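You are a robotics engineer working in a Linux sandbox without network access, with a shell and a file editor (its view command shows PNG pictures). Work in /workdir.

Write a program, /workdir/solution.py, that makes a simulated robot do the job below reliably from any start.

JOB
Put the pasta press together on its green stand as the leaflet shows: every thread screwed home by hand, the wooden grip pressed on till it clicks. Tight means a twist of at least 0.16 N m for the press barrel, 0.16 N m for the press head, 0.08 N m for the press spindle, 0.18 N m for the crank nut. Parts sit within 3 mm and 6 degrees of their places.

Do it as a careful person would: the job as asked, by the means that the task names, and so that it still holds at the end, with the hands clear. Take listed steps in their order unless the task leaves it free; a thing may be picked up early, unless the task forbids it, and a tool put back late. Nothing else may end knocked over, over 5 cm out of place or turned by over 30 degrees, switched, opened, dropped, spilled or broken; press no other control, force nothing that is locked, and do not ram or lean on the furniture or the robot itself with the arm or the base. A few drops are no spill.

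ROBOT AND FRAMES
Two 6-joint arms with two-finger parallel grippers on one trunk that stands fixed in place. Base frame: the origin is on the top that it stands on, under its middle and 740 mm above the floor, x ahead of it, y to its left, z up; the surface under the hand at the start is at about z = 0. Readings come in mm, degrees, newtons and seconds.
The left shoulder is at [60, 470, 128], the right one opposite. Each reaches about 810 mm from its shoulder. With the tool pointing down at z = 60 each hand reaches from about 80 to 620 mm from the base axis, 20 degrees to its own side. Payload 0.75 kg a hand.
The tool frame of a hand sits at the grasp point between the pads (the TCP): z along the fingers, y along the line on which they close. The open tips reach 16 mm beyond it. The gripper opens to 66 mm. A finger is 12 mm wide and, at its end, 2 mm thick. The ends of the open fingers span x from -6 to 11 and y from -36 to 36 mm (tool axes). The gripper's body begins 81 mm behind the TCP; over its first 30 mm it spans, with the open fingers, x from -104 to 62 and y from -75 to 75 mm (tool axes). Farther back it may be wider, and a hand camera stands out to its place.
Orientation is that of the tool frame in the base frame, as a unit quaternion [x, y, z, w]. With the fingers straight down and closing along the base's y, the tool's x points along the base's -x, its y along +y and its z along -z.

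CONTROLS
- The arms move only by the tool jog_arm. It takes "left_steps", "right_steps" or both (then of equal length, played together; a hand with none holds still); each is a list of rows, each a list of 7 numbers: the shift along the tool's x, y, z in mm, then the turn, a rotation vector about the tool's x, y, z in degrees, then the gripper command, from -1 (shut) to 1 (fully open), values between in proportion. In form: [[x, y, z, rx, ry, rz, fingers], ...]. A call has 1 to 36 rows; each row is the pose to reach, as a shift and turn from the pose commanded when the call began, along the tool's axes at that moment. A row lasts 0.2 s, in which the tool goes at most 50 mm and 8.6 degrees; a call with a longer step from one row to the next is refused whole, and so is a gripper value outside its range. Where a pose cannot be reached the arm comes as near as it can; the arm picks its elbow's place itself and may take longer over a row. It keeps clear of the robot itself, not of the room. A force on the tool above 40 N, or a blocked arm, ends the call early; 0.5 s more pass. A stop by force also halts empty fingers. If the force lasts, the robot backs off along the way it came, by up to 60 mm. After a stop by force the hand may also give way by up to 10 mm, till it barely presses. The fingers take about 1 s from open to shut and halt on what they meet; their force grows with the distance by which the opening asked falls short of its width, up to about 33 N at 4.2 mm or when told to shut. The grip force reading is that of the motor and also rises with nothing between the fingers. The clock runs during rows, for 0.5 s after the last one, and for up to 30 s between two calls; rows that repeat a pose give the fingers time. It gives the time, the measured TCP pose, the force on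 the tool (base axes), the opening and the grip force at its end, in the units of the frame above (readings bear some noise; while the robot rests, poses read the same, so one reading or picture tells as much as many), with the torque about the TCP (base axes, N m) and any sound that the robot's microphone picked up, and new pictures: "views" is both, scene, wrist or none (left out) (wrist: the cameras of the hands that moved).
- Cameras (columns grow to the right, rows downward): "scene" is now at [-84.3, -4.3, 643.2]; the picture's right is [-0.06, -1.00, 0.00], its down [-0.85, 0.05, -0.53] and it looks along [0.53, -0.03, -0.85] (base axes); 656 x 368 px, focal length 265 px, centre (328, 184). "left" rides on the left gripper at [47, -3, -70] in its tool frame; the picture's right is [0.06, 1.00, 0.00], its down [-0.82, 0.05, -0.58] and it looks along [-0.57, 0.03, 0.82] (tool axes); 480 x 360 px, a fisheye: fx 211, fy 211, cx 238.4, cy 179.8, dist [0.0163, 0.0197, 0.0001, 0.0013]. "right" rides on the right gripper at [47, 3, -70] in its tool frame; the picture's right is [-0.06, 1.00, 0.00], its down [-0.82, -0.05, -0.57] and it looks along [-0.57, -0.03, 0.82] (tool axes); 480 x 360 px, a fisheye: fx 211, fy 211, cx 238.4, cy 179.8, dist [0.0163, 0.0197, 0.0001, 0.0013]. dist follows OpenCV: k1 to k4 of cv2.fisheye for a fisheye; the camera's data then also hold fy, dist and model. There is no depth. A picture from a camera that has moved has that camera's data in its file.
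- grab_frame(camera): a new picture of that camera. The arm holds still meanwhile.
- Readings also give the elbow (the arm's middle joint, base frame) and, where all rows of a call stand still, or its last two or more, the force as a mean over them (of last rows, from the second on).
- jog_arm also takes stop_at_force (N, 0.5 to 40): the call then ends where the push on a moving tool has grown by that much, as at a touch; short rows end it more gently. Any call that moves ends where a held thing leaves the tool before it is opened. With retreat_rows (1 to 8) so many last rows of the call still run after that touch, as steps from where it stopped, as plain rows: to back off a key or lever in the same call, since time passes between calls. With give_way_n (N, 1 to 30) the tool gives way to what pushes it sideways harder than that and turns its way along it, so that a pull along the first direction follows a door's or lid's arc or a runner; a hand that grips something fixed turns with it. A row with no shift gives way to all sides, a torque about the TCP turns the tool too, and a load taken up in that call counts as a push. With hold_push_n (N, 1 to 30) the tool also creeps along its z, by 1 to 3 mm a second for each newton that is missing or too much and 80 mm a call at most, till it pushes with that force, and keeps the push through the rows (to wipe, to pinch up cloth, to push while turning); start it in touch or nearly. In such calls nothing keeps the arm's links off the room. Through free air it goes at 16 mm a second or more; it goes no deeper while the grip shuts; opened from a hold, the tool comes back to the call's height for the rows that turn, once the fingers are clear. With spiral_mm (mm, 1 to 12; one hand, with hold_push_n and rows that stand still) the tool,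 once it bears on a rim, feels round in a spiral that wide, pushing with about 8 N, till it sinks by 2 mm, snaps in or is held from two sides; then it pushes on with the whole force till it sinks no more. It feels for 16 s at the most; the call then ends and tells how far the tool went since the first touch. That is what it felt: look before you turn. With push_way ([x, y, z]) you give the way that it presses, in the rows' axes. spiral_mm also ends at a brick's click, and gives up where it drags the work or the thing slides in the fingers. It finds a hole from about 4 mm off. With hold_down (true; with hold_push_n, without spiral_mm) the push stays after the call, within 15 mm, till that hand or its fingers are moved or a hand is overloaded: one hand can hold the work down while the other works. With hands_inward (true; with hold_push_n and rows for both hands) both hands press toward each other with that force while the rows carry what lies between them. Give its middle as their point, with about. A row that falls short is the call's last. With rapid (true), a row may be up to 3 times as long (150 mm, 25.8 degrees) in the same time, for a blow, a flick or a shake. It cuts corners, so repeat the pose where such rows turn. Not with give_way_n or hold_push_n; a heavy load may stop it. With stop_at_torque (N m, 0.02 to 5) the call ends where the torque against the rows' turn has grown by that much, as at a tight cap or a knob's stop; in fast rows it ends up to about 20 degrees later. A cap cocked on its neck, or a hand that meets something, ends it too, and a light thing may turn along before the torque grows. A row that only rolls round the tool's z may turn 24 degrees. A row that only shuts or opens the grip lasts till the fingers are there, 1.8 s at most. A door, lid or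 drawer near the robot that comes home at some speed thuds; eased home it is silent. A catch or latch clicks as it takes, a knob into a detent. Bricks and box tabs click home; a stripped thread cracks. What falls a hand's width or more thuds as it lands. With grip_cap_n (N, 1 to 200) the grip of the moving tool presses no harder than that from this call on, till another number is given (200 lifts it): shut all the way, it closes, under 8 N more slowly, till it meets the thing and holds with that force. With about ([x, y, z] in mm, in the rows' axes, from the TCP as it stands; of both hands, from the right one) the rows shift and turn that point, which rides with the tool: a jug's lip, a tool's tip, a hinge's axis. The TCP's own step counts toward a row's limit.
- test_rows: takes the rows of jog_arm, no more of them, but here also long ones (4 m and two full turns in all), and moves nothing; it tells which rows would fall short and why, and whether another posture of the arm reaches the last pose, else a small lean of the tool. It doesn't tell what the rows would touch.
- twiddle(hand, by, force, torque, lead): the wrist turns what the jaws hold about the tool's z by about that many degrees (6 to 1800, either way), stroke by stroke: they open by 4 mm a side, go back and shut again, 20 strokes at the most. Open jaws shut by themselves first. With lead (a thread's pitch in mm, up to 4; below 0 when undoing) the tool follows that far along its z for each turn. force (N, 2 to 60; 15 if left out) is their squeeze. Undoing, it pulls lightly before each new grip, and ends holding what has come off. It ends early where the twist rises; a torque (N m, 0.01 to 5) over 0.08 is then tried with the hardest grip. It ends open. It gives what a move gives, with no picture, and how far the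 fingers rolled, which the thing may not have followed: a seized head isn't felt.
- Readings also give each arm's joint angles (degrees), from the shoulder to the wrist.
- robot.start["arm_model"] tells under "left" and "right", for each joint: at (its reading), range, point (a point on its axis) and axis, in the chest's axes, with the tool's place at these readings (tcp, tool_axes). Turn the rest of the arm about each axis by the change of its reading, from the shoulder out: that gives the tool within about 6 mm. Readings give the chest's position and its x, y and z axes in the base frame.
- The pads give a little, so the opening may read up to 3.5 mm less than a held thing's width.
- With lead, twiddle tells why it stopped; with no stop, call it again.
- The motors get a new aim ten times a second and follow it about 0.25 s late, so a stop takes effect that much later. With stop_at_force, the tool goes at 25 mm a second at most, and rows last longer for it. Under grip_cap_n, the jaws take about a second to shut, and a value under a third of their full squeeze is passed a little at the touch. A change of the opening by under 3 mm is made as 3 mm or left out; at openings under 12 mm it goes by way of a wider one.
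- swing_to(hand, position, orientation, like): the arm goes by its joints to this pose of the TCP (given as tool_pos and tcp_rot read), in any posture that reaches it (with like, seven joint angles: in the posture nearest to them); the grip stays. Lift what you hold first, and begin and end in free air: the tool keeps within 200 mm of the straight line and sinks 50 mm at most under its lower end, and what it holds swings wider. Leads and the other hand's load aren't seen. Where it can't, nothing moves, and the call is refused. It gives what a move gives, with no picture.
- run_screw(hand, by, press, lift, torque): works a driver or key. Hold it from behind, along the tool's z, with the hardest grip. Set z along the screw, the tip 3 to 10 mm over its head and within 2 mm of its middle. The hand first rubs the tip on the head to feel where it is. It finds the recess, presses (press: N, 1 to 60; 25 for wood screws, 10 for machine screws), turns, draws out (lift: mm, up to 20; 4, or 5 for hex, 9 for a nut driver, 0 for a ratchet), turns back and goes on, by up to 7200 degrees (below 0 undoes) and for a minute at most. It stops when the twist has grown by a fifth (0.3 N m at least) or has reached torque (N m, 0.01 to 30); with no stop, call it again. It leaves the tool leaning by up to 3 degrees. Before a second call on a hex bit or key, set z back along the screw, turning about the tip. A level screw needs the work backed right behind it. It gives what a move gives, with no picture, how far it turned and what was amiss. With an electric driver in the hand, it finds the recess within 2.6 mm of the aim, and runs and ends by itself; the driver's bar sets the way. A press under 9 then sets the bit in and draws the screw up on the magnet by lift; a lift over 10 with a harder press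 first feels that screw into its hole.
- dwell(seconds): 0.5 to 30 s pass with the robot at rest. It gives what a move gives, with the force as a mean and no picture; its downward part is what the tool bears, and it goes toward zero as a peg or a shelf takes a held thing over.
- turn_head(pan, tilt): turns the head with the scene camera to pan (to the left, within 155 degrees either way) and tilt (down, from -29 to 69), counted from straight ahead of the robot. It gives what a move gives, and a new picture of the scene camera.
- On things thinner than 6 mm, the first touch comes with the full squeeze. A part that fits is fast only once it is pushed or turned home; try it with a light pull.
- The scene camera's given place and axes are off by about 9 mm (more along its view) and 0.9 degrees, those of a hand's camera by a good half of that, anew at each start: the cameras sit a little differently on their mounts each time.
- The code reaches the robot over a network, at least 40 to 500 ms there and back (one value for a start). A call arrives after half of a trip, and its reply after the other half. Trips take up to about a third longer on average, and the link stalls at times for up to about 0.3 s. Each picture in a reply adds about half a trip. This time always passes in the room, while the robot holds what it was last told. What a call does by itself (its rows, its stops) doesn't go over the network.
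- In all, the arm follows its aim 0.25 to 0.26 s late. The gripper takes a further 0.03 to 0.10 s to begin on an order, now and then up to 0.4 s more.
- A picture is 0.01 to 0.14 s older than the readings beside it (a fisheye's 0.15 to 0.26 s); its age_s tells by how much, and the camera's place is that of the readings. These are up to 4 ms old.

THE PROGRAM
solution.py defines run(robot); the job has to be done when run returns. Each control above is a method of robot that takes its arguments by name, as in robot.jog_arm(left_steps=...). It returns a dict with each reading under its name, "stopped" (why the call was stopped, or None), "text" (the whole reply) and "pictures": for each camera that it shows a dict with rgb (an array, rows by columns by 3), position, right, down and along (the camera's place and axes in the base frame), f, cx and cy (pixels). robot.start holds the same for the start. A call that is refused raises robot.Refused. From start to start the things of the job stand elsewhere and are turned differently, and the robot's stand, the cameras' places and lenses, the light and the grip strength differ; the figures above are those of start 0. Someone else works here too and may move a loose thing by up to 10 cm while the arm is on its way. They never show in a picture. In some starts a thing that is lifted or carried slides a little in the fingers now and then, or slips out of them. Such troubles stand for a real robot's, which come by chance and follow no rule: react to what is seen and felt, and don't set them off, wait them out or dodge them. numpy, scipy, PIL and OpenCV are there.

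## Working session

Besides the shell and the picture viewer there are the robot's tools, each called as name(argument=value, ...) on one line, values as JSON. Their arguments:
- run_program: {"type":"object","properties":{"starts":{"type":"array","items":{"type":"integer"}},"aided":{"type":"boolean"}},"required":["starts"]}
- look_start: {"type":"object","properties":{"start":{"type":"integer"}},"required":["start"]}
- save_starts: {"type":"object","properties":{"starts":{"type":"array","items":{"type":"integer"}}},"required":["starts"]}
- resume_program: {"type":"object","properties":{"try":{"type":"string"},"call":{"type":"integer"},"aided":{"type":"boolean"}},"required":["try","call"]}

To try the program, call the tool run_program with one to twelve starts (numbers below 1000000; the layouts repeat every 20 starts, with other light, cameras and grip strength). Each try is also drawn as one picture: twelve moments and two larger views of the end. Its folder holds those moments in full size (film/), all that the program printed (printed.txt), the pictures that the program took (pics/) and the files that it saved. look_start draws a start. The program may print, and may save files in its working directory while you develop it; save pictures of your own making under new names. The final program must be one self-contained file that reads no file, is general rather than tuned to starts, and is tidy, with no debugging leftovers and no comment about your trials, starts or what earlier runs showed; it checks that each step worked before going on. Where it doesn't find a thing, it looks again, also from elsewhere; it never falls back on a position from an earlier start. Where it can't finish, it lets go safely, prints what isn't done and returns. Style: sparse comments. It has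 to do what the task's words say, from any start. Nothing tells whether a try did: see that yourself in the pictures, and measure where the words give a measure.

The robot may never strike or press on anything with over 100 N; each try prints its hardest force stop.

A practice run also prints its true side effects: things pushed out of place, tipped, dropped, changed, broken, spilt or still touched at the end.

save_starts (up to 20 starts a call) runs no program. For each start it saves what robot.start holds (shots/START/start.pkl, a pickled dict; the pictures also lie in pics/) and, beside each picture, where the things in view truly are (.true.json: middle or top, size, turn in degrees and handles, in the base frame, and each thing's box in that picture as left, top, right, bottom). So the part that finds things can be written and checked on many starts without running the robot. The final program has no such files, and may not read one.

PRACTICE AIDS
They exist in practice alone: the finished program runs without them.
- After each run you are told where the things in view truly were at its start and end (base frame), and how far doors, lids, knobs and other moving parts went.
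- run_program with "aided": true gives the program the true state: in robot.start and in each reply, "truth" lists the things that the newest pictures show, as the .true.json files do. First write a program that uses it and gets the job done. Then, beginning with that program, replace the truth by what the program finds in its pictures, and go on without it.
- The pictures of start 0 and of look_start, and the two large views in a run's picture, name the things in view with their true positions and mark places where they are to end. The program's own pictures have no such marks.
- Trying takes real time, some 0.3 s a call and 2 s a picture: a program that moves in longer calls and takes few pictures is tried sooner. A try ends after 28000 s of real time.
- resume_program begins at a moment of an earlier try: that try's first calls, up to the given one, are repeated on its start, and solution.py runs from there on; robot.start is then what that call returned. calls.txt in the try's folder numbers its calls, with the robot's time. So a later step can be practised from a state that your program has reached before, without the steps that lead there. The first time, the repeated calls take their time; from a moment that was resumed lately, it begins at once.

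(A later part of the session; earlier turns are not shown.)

View /workdir/v/scenes0.png

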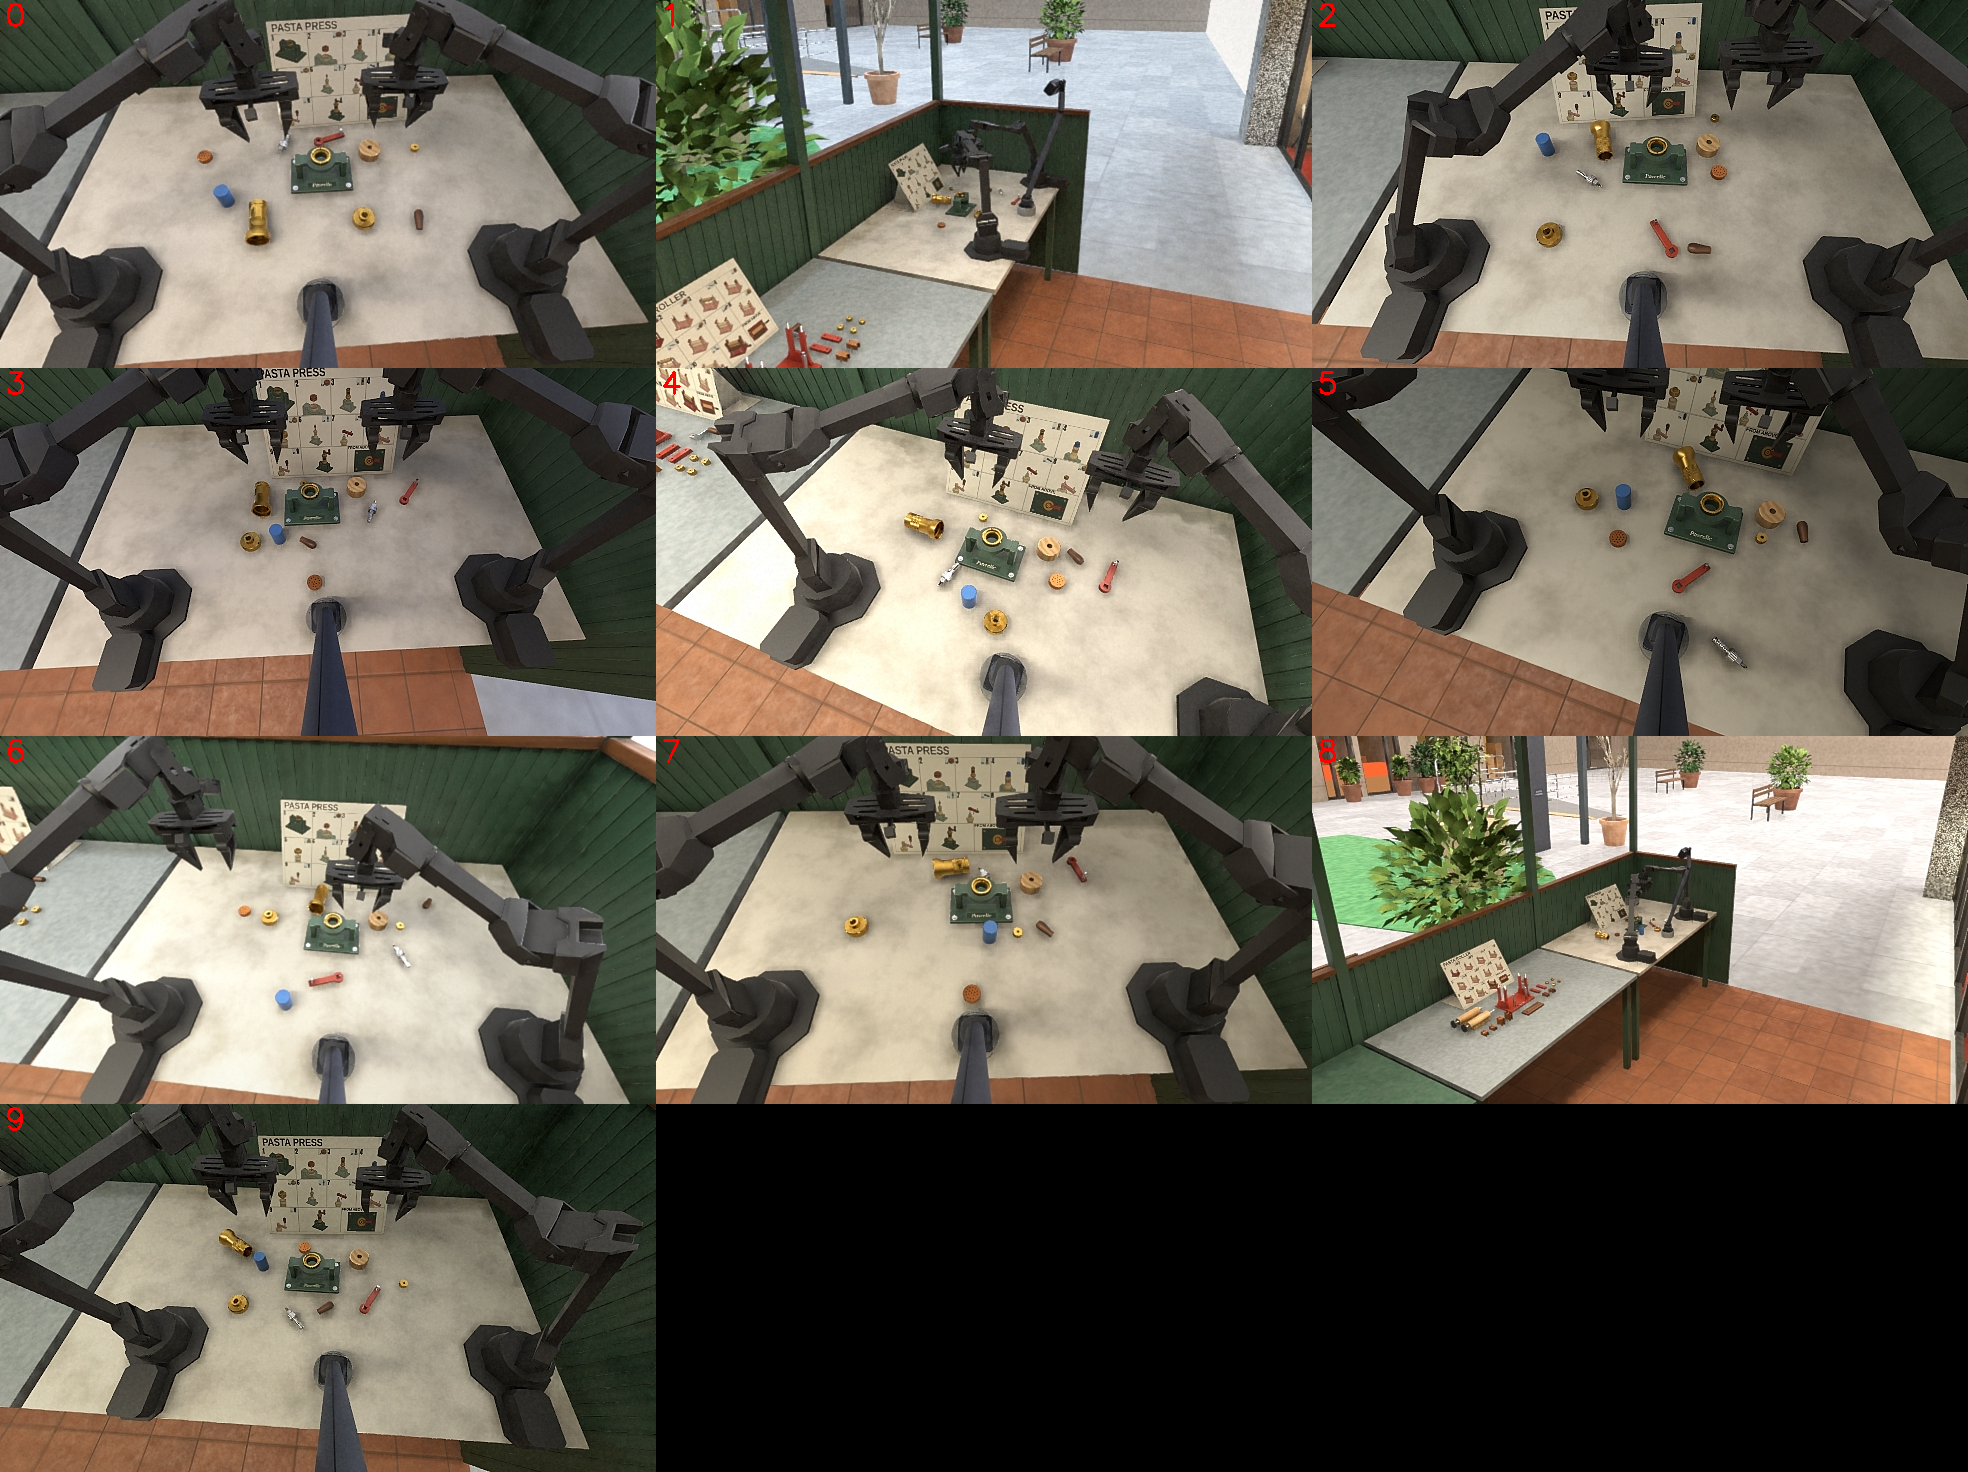

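View /workdir/v/scenes1.png

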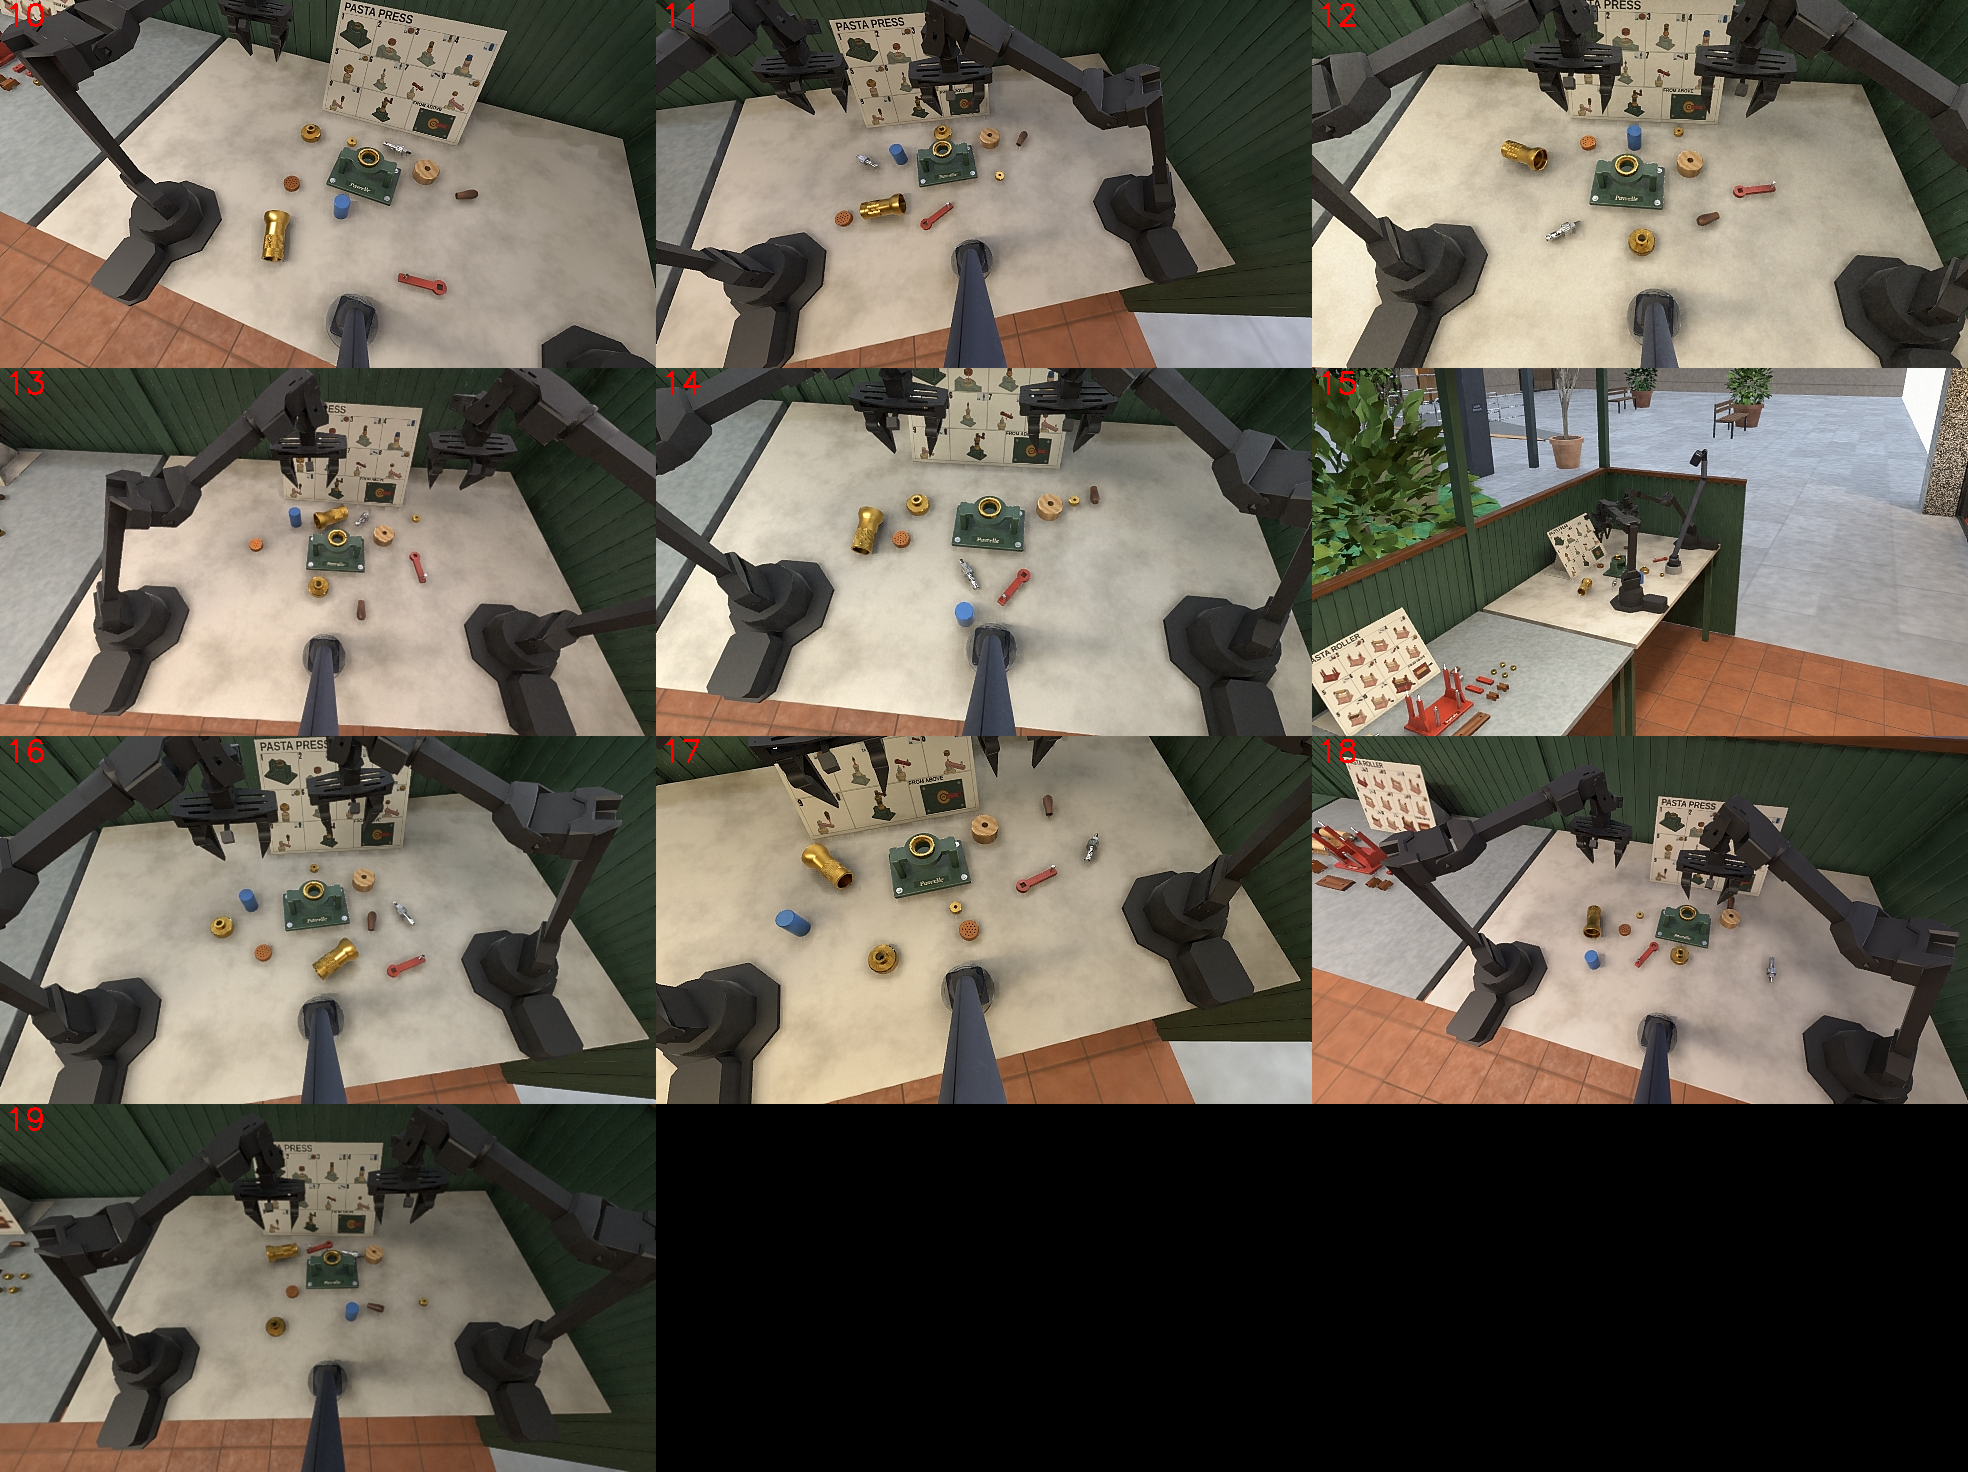

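```bash
cd /workdir; cat > solution.py <<'EOF'
import numpy as np, cv2, os, sys, pickle
from scipy.spatial.transform import Rotation as Rot

def down(yaw=0, tilt=0):
    return Rot.from_euler('z', yaw, degrees=True) * Rot.from_euler('y', 180 - tilt, degrees=True)

def run(robot):
    print(os.getcwd(), os.listdir('.'), os.path.exists('/workdir/solution.py'))
    print(robot.start.keys()); print(robot.start.get('truth'))
    def go(hand, p, R):
        try:
            r = robot.swing_to(hand=hand, position=[float(x) for x in p], orientation=[float(x) for x in R.as_quat()])
            print(r['text'])
        except robot.Refused as e:
            print('refused', e)
    go('left', [250, 330, 280], down(0))
    for z, x in ((330, 590), (250, 550), (170, 500)):
        for y in (-250, -150, -50, 40):
            go('right', [x, y, z], down(0, 50))
            r = robot.grab_frame(camera='right')
    print(r.keys())
    print(r['text'])
EOF
```

```text
(no output)
```

run_program(starts=[0], aided=true)

```text
start 0: the program ran to its end; ended at 16 s after 25 calls; force stops 0; side effects: none; picture: runs/003_start0/film.png
truly, at the start (base frame, mm): spaghetti die middle [434.0, 326.0, 8.0], turned 26.0 degrees; blue piston middle [279.0, 239.0, 31.0], turned -145.0 degrees; press crank middle [485.0, -53.0, 17.0], turned -72.0 degrees; press barrel middle [202.0, 147.0, 27.0], turned 4.0 degrees; press head middle [200.0, -122.0, 17.0], turned 103.0 degrees; press spindle middle [467.0, 89.0, 13.0], turned -24.0 degrees; crank nut middle [429.0, -314.0, 7.0], turned 126.0 degrees; wooden crank grip middle [187.0, -266.0, 12.0], turned 170.0 degrees; spindle holder middle [420.0, -170.0, 16.0], turned -90.0 degrees; pasta press leaflet middle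 [641.0, -103.0, 133.0], turned -88.0 degrees
truly, at the end (base frame, mm): spaghetti die middle [434.0, 326.0, 8.0], turned 26.0 degrees; blue piston middle [279.0, 239.0, 31.0], turned -145.0 degrees; press crank middle [485.0, -53.0, 17.0], turned -72.0 degrees; press barrel middle [202.0, 147.0, 27.0], turned 4.0 degrees; press head middle [200.0, -122.0, 17.0], turned 103.0 degrees; press spindle middle [467.0, 89.0, 13.0], turned -24.0 degrees; crank nut middle [429.0, -314.0, 7.0], turned 126.0 degrees; wooden crank grip middle [187.0, -266.0, 12.0], turned 170.0 degrees; pasta press leaflet middle [641.0, -103.0, 133.0], turned -88.0 degrees; spindle holder middle [420.0, -170.0, 16.0], turned -90.0 degrees
 305.9]
chest position: [0.0, -0.1, 128.0]
chest axes: [[1.0, 0.0, 0.0], [0.0, 1.0, 0.0], [0.0, 0.0, 1.0]]
head pan, tilt: [-3.3, 57.9]
refused it found no way there; nothing moved
t: 13.1
left_tool_pos: [250.0, 329.4, 275.9]
left_tcp_rot: [0.0, 1.0, 0.007, -0.009]
left_contact_force: [1.6, -1.5, 1.2]
left_wrist_torque: [-0.03, 0.05, 0.01]
left_finger_gap: 66.0
left_grip_force: 0.1
left_joint angles: [36.5, -21.7, 0.0, 102.7, 0.0, 100.3, 36.5]
left_elbow: [15.1, 502.9, 429.1]
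right_tool_pos: [499.7, -248.3, 156.4]
right_tcp_rot: [-0.002, 0.911, -0.009, 0.412]
right_contact_force: [4.7, 4.0, -0.1]
right_wrist_torque: [-0.06, 0.05, -0.09]
right_finger_gap: 66.0
right_grip_force: 0.1
right_joint angles: [37.7, 7.1, 0.0, 108.6, -53.9, 35.5, 74.8]
right_elbow: [135.9, -411.0, 418.2]
chest position: [0.0, -0.1, 128.0]
chest axes: [[1.0, 0.0, 0.0], [0.0, 1.0, 0.0], [0.0, 0.0, 1.0]]
head pan, tilt: [-3.3, 57.9]
t: 14.4
left_tool_pos: [250.0, 329.5, 275.9]
left_tcp_rot: [0.0, 1.0, 0.007, -0.009]
left_contact_force: [1.5, -0.7, 1.0]
left_wrist_torque: [0.06, 0.01, -0.01]
left_finger_gap: 66.0
left_grip_force: 0.0
left_joint angles: [36.5, -21.7, 0.0, 102.7, 0.0, 100.3, 36.5]
left_elbow: [15.1, 502.9, 429.1]
right_tool_pos: [497.0, -152.4, 160.6]
right_tcp_rot: [-0.005, 0.91, -0.007, 0.415]
right_contact_force: [-3.8, -5.5, -0.7]
right_wrist_torque: [0.04, -0.05, 0.12]
right_finger_gap: 66.0
right_grip_force: 0.1
right_joint angles: [48.1, 17.6, 0.0, 92.7, -52.1, 46.0, 77.3]
right_elbow: [159.1, -359.9, 395.9]
chest position: [0.0, -0.1, 128.0]
chest axes: [[1.0, 0.0, 0.0], [0.0, 1.0, 0.0], [0.0, 0.0, 1.0]]
head pan, tilt: [-3.3, 57.9]
t: 15.9
left_tool_pos: [249.9, 329.5, 275.9]
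left_tcp_rot: [0.0, 1.0, 0.006, -0.009]
left_contact_force: [1.0, -1.3, 0.4]
left_wrist_torque: [0.0, 0.04, -0.02]
left_finger_gap: 66.0
left_grip_force: 0.1
left_joint angles: [36.5, -21.7, 0.0, 102.7, 0.0, 100.3, 36.5]
left_elbow: [15.1, 502.9, 429.1]
right_tool_pos: [497.6, -51.8, 159.8]
right_tcp_rot: [-0.003, 0.909, -0.006, 0.417]
right_contact_force: [-3.9, -6.5, -0.8]
right_wrist_torque: [0.06, -0.05, 0.04]
right_finger_gap: 66.0
right_grip_force: 0.1
right_joint angles: [55.7, 33.0, 0.0, 67.9, -48.4, 57.5, 74.5]
right_elbow: [179.9, -293.9, 347.0]
chest position: [0.0, -0.1, 128.0]
chest axes: [[1.0, 0.0, 0.0], [0.0, 1.0, 0.0], [0.0, 0.0, 1.0]]
head pan, tilt: [-3.3, 57.9]
refused it found no way there; nothing moved
dict_keys(['stopped', 'text', 'taken', 'truth', 'pictures'])
taken
```

```bash
cd /workdir; ls -R runs/003_start0 | head -80; head -c 3000 runs/003_start0/printed.txt; cat runs/003_start0/calls.txt; python3 -c "
import cv2,glob,numpy as np
fs=sorted(glob.glob('runs/003_start0/pics/*right.png'))[1:]
print(fs)
a=[cv2.rotate(cv2.imread(f),cv2.ROTATE_180) for f in fs]
cv2.imwrite('v/a.png',np.vstack([np.hstack(a[i*4:i*4+4]) for i in range(3)]))
"
```

```text
runs/003_start0:
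calls.txt
film
film.png
pics
printed.txt
solution.py

runs/003_start0/film:
00_0s.png
01_0s.png
02_5s.png
03_5s.png
04_5s.png
05_10s.png
06_10s.png
07_16s.png
08_16s.png
09_16s.png
10_16s.png
11_16s.png

runs/003_start0/pics:
000_left.json
000_left.png
000_right.json
000_right.png
000_scene.json
000_scene.png
003_right.json
003_right.png
005_right.json
005_right.png
008_right.json
008_right.png
010_right.json
010_right.png
012_right.json
012_right.png
014_right.json
014_right.png
017_right.json
017_right.png
019_right.json
019_right.png
021_right.json
021_right.png
023_right.json
023_right.png
026_right.json
026_right.png
028_right.json
028_right.png
/workdir/runs/003_start0 ['.link', 'solution.py', 'printed.txt', 'pics'] True
dict_keys(['stopped', 'text', 't', 'left_tool_pos', 'left_tcp_rot', 'left_contact_force', 'left_wrist_torque', 'left_finger_gap', 'left_grip_force', 'left_joint angles', 'left_elbow', 'right_tool_pos', 'right_tcp_rot', 'right_contact_force', 'right_wrist_torque', 'right_finger_gap', 'right_grip_force', 'right_joint angles', 'right_elbow', 'chest position', 'chest axes', 'head pan, tilt', 'truth', 'pictures', 'arm_model'])
[{'name': 'spaghetti die', 'centre': [434.0, 326.0, 8.0], 'size': [42.0, 42.0, 16.0], 'yaw': 26.0, 'tilt': 0, 'foot_top_z': [0.0, 16.0]}, {'name': 'blue piston', 'centre': [279.0, 239.0, 31.0], 'size': [38.0, 38.0, 62.0], 'yaw': -145.0, 'tilt': 0, 'foot_top_z': [0.0, 62.0]}, {'name': 'press crank', 'centre': [485.0, -53.0, 17.0], 'size': [103.0, 30.0, 34.0], 'yaw': -72.0, 'tilt': 0, 'foot_top_z': [0.0, 34.0]}, {'name': 'press barrel', 'centre': [202.0, 147.0, 27.0], 'size': [60.0, 60.0, 105.0], 'yaw': 4.0, 'tilt': 94, 'foot_top_z': [-6.0, 61.0]}, {'name': 'press head', 'centre': [200.0, -122.0, 17.0], 'size': [58.0, 58.0, 34.0], 'yaw':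 103.0, 'tilt': 0, 'foot_top_z': [0.0, 34.0]}, {'name': 'press spindle', 'centre': [467.0, 89.0, 13.0], 'size': [25.0, 25.0, 84.0], 'yaw': -24.0, 'tilt': 90, 'foot_top_z': [0.0, 25.0]}, {'name': 'crank nut', 'centre': [429.0, -314.0, 7.0], 'size': [26.0, 26.0, 14.0], 'yaw': 126.0, 'tilt': 0, 'foot_top_z': [0.0, 14.0]}, {'name': 'wooden crank grip', 'centre': [187.0, -266.0, 12.0], 'size': [25.0, 25.0, 52.0], 'yaw': 170.0, 'tilt': 84, 'foot_top_z': [-4.0, 27.0]}, {'name': 'spindle holder', 'centre': [420.0, -170.0, 16.0], 'size': [64.0, 64.0, 32.0], 'yaw': -90.0, 'tilt': 0, 'foot_top_z': [0.0, 32.0]}, {'name': 'pasta press leaflet', 'centre': [641.0, -103.0, 133.0], 'size': [420.0, 193.0, 265.0], 'yaw': -88.0, 'tilt': 0, 'foot_top_z': [0.0, 265.0]}]
t: 1.7
left_tool_pos: [250.8, 328.5, 277.0]
left_tcp_rot: [0.0, 1.0, 0.006, -0.009]
left_contact_force: [1.6, -2.2, 1.9]
left_wrist_torque: [0.08, 0.08, 0.01]
left_finger_gap: 66.0
left_grip_force: 0.0
left_joint angles: [36.5, -21.5, 0.0, 102.3, 0.0, 100.4, 36.5]
left_elbow: [15.9, 502.0, 429.0]
right_tool_pos: [311.0, -166.3, 251.8]
right_tcp_rot: [-0.002, 1.0, -0.006, -0.005]
right_contact_force: [0.1, -0.5, -0.7]
right_wrist_torque: [-0.01, -0.06, -0.03]
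right_finger_gap: 66.0
right_grip_force: 0.2
right_joint angles: [50.4, 7.7, 0.0, 75.8, 0.0, 97.4, 50.2]
right_elbow: [123.1, -393.8, 417.1]
chest position: [0.0, -0.1, 128.0]
chest axes: [[1.0, 0.0, 0.0], [0.0, 1.0, 0.0], [0.0, 0.0, 1.0]]
head pan, tilt: [-3.3, 57.9]
t: 3.3
left_tool_pos: [250.3, 328.9, 276.6]
left_tcp_rot: [0.0, 1.0, 0.007, -0.009]
left_contact_force: [2.9, -1.0, 2.0]
left_wrist_torque: [0.1, 0.08, -0.01]
left_finger_gap: 66.0
left_grip_force: 0.0
left_joint angles: [36.5, -21.6, 0.0, 102.5, 0.0, 100.4, 36.5]
left_elbow: [16.1, 503.1, 429.0]
right_tool_pos: [588.0, -249.7, 318.5]
right_tcp_rot: [0.0, 0.911 1.7 s swing_to
2 3.3 s swing_to
3 3.4 s grab_frame
4 4.8 s swing_to
5 4.9 s grab_frame
6 5.2 s grab_frame
7 5.5 s grab_frame
8 7.4 s swing_to
9 7.5 s grab_frame
10 8.7 s swing_to
11 8.8 s grab_frame
12 10.4 s swing_to
13 10.5 s grab_frame
14 10.8 s grab_frame
15 13.1 s swing_to
16 13.2 s grab_frame
17 14.4 s swing_to
18 14.5 s grab_frame
19 15.9 s swing_to
20 16.0 s grab_frame
21 16.3 s grab_frame
['runs/003_start0/pics/003_right.png', 'runs/003_start0/pics/005_right.png', 'runs/003_start0/pics/008_right.png', 'runs/003_start0/pics/010_right.png', 'runs/003_start0/pics/012_right.png', 'runs/003_start0/pics/014_right.png', 'runs/003_start0/pics/017_right.png', 'runs/003_start0/pics/019_right.png', 'runs/003_start0/pics/021_right.png', 'runs/003_start0/pics/023_right.png', 'runs/003_start0/pics/026_right.png', 'runs/003_start0/pics/028_right.png']
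```

View /workdir/v/a.png

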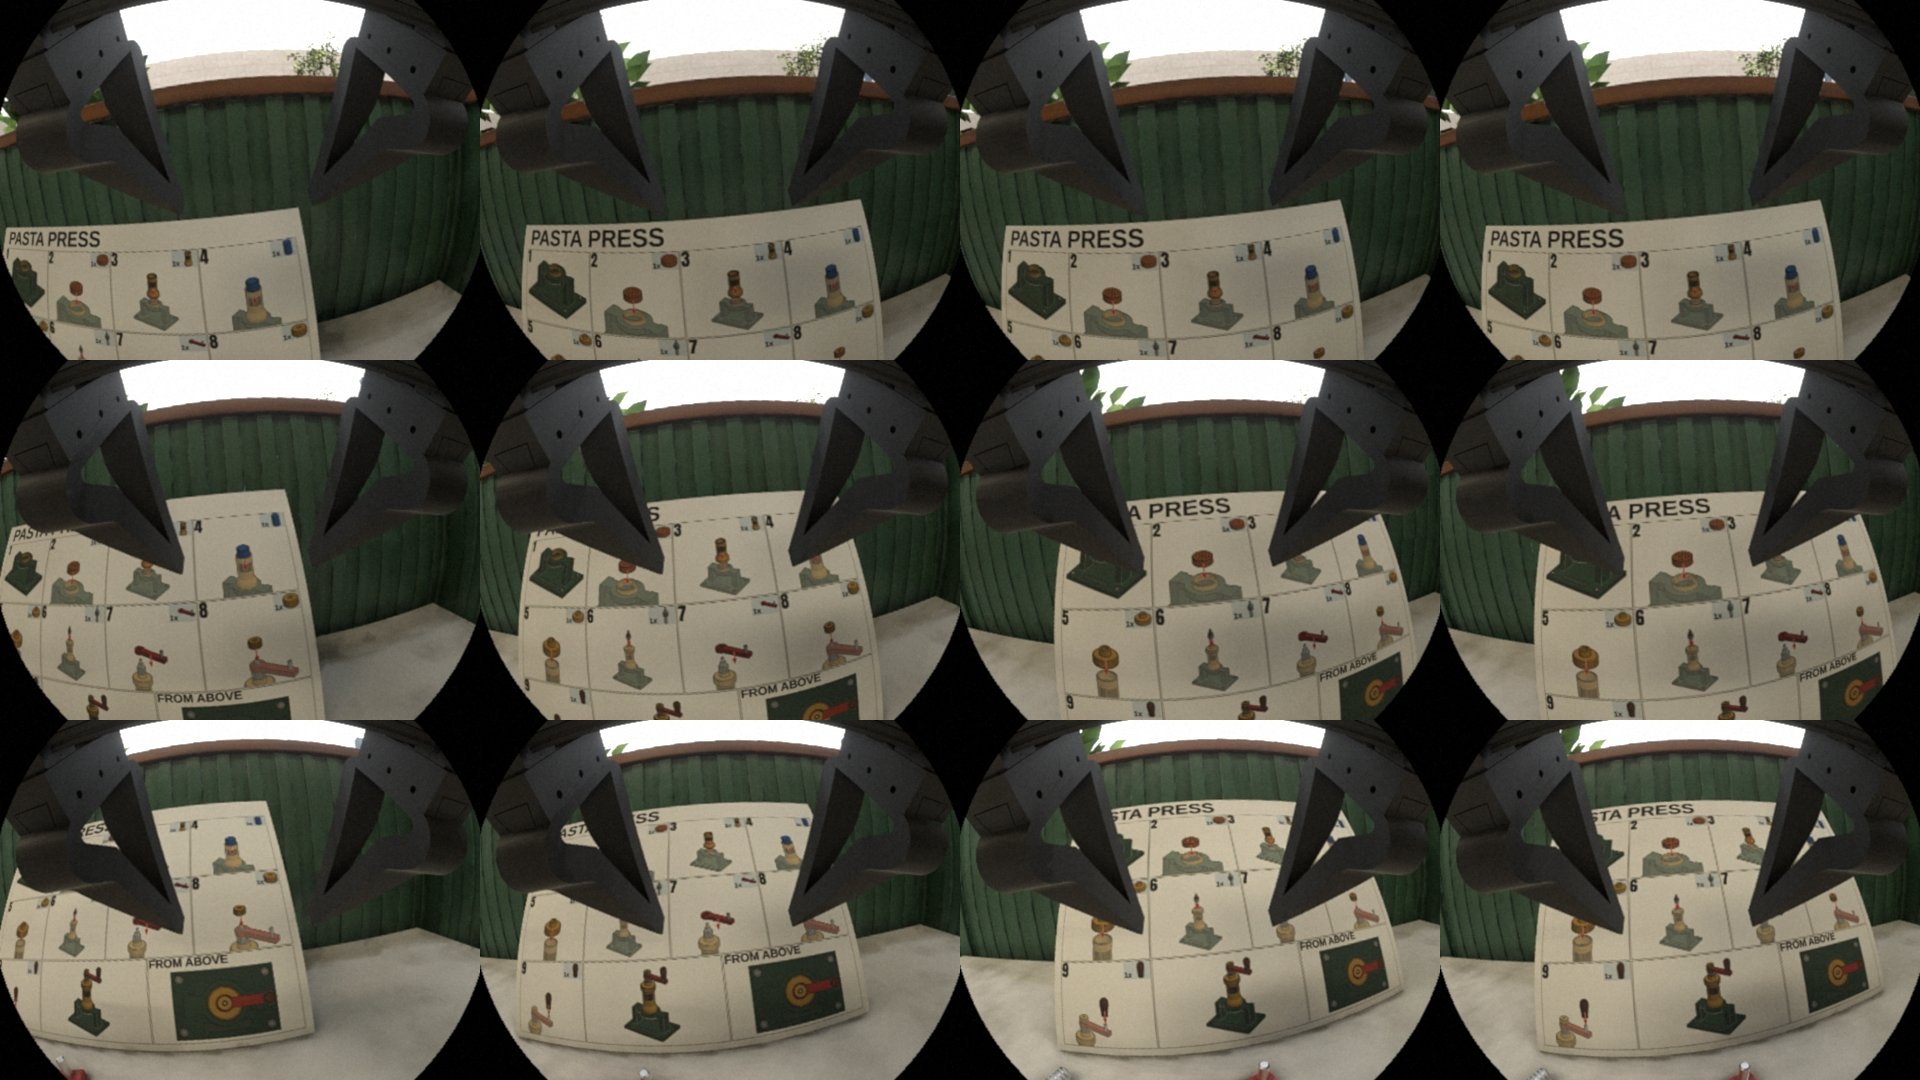

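```bash
cd /workdir; cat > solution.py <<'EOF'
import numpy as np, cv2, os, sys, pickle
from scipy.spatial.transform import Rotation as Rot

def down(yaw=0, tilt=0):
    return Rot.from_euler('z', yaw, degrees=True) * Rot.from_euler('y', 180 - tilt, degrees=True)

def run(robot):
    def go(hand, p, R):
        try:
            r = robot.swing_to(hand=hand, position=[float(x) for x in p], orientation=[float(x) for x in R.as_quat()])
            return True
        except robot.Refused as e:
            print('refused', p, e)
    go('left', [250, 330, 280], down(0))
    go('right', [450, -250, 250], down(0, 20))
    for z, x in ((235, 645), (165, 595), (90, 540)):
        for y in (-255, -155, -55, 45):
            hand = 'right'
            if y > -100: continue
            if go(hand, [x, y, z], down(0, 20)):
                r = robot.grab_frame(camera=hand)
        go('right', [x - 50, -200, z + 30], down(0, 20))
    go('right', [300, -300, 250], down(0, 0))
    go('left', [450, 50, 280], down(0, 20))
    for z, x in ((235, 635), (165, 590), (90, 540)):
        for y in (-55, 45):
            hand = 'left'
            if go(hand, [x, y, z], down(0, 20)):
                r = robot.grab_frame(camera=hand)
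        go('left', [x - 50, 0, z + 30], down(0, 20))
EOF
```

```text
(no output)
```

run_program(starts=[0])

```text
start 0: the program ran to its end; ended at 15 s after 26 calls; force stops 0; side effects: none; picture: runs/004_start0/film.png
truly, at the start (base frame, mm): spaghetti die middle [434.0, 326.0, 8.0], turned 26.0 degrees; blue piston middle [279.0, 239.0, 31.0], turned -145.0 degrees; press crank middle [485.0, -53.0, 17.0], turned -72.0 degrees; press barrel middle [202.0, 147.0, 27.0], turned 4.0 degrees; press head middle [200.0, -122.0, 17.0], turned 103.0 degrees; press spindle middle [467.0, 89.0, 13.0], turned -24.0 degrees; crank nut middle [429.0, -314.0, 7.0], turned 126.0 degrees; wooden crank grip middle [187.0, -266.0, 12.0], turned 170.0 degrees; spindle holder middle [420.0, -170.0, 16.0], turned -90.0 degrees; pasta press leaflet middle [641.0, -103.0, 133.0], turned -88.0 degrees
truly, at the end (base frame, mm): spaghetti die middle [434.0, 326.0, 8.0], turned 26.0 degrees; blue piston middle [279.0, 239.0, 31.0], turned -145.0 degrees; press crank middle [485.0, -53.0, 17.0], turned -72.0 degrees; press barrel middle [202.0, 147.0, 27.0], turned 4.0 degrees; press head middle [200.0, -122.0, 17.0], turned 103.0 degrees; press spindle middle [467.0, 89.0, 13.0], turned -24.0 degrees; crank nut middle [429.0, -314.0, 7.0], turned 126.0 degrees; wooden crank grip middle [187.0, -266.0, 12.0], turned 170.0 degrees; spindle holder middle [420.0, -170.0, 16.0], turned -90.0 degrees; pasta press leaflet middle [641.0, -103.0, 133.0], turned -88.0 degrees
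refused [645, -255, 235] it found no way there; nothing moved
refused [645, -155, 235] it found no way there; nothing moved
refused [595, -200, 265] it found no way there; nothing moved
refused [450, 50, 280] it found no way there; nothing moved
refused [635, -55, 235] it found no way there; nothing moved
refused [635, 45, 235] it found no way there; nothing moved
refused [585, 0, 265] it found no way there; nothing moved
refused [590, -55, 165] it found no way there; nothing moved
refused [590, 45, 165] it found no way there; nothing moved
refused [540, 0, 195] it found no way there; nothing moved
refused [540, -55, 90] it found no way there; nothing moved
refused [540, 45, 90] it found no way there; nothing moved
refused [490, 0, 120] it found no way there; nothing moved
```

```bash
cd /workdir; python3 -c "
import pickle,numpy as np,cv2,glob
np.set_printoptions(precision=2,suppress=True)
for s in range(0,20,3):
    d=pickle.load(open(f'shots/{s}/start.pkl','rb'))
    for h in ('left','right'):
        m=d['arm_model'][h]; P=np.array(m['point'])
        print(s,h,m['at'],np.linalg.norm(P[3]-P[1]),np.linalg.norm(P[5]-P[3]),np.linalg.norm(np.array(m['tcp'])-P[5]), np.array(m['tcp'])+d['chest position']-d[h+'_tool_pos'])
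fs=sorted(glob.glob('runs/004_start0/pics/*right.png'))[1:]
print(fs)
a=[cv2.resize(cv2.rotate(cv2.imread(f),cv2.ROTATE_180),None,fx=2,fy=2,interpolation=cv2.INTER_CUBIC) for f in fs]
cv2.imwrite('v/a.png',np.vstack([np.hstack(a[i*2:i*2+2]) for i in range(2)]))
"
```

```text
0 left [60.62, 18.49, 0.0, 55.48, 0.04, 107.0, 60.3] 305.91217693972237 300.0496292282328 199.7282904347804 [-0.1 -0.4  0.2]
0 right [50.43, 7.66, 0.0, 75.8, -0.02, 97.44, 50.17] 305.8686973196178 300.00286665297045 199.72468550482188 [-0.1  0.   0.1]
3 left [51.6, 15.23, 0.0, 65.36, -0.04, 100.37, 51.29] 305.9160178872626 300.0127163971554 199.82727541554482 [0.  0.1 0.2]
3 right [50.76, 10.18, 0.0, 72.48, 0.0, 98.32, 50.5] 305.90464200466135 299.963264417495 199.82795099785213 [-0.1  0.3  0.1]
6 left [36.9, -6.21, 0.0, 77.4, 0.09, 109.67, 36.77] 305.8745821411122 299.9925832416528 199.72205686903987 [ 0.  -0.1 -0.3]
6 right [62.45, 31.92, 0.0, 38.75, 0.03, 110.31, 62.17] 305.9390952460963 299.9938332699524 199.82892683493048 [-0.1  0.1 -0.2]
9 left [49.21, 0.44, 0.0, 77.23, 0.2, 103.1, 48.97] 305.9126672761362 300.08707069782264 199.71852693228038 [ 0.1 -0.1  0. ]
9 right [52.95, 23.48, 0.0, 52.83, 0.04, 104.65, 52.68] 305.90400455044715 300.0000999999833 199.72796499238657 [-0.1 -0.2  0. ]
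12 left [50.89, 11.21, 0.0, 71.02, -0.01, 98.64, 50.65] 305.85063347980827 300.0307984190956 199.72253252950705 [-0.1 -0.1  0.2]
12 right [52.3, 19.45, 0.0, 59.03, 0.07, 102.37, 52.05] 305.9003432492354 300.0113997834082 199.72213197339946 [-0.1  0.   0.3]
15 left [37.58, -5.81, 0.0, 91.99, -0.04, 94.62, 37.41] 305.8666702993316 300.0109997983407 199.71915281214268 [-0.4 -0.2 -0. ]
15 right [62.82, 36.71, 0.0, 30.35, 0.07, 113.98, 62.68] 305.84587621872555 300.05822768256166 199.7337477743809 [-0.2 -0.1  0. ]
18 left [39.92, 4.49, 0.0, 79.89, -0.12, 96.46, 39.68] 305.9293055593073 300.01674953242195 199.72115561452173 [-0.3  0.1 -0.1]
18 right [62.4, 31.4, 0.0, 39.66, 0.01, 109.87, 62.1] 305.8729474798319 300.00828321898047 199.72596225829028 [-0.1  0.   0. ]
['runs/004_start0/pics/007_right.png', 'runs/004_start0/pics/010_right.png', 'runs/004_start0/pics/013_right.png', 'runs/004_start0/pics/015_right.png']
```

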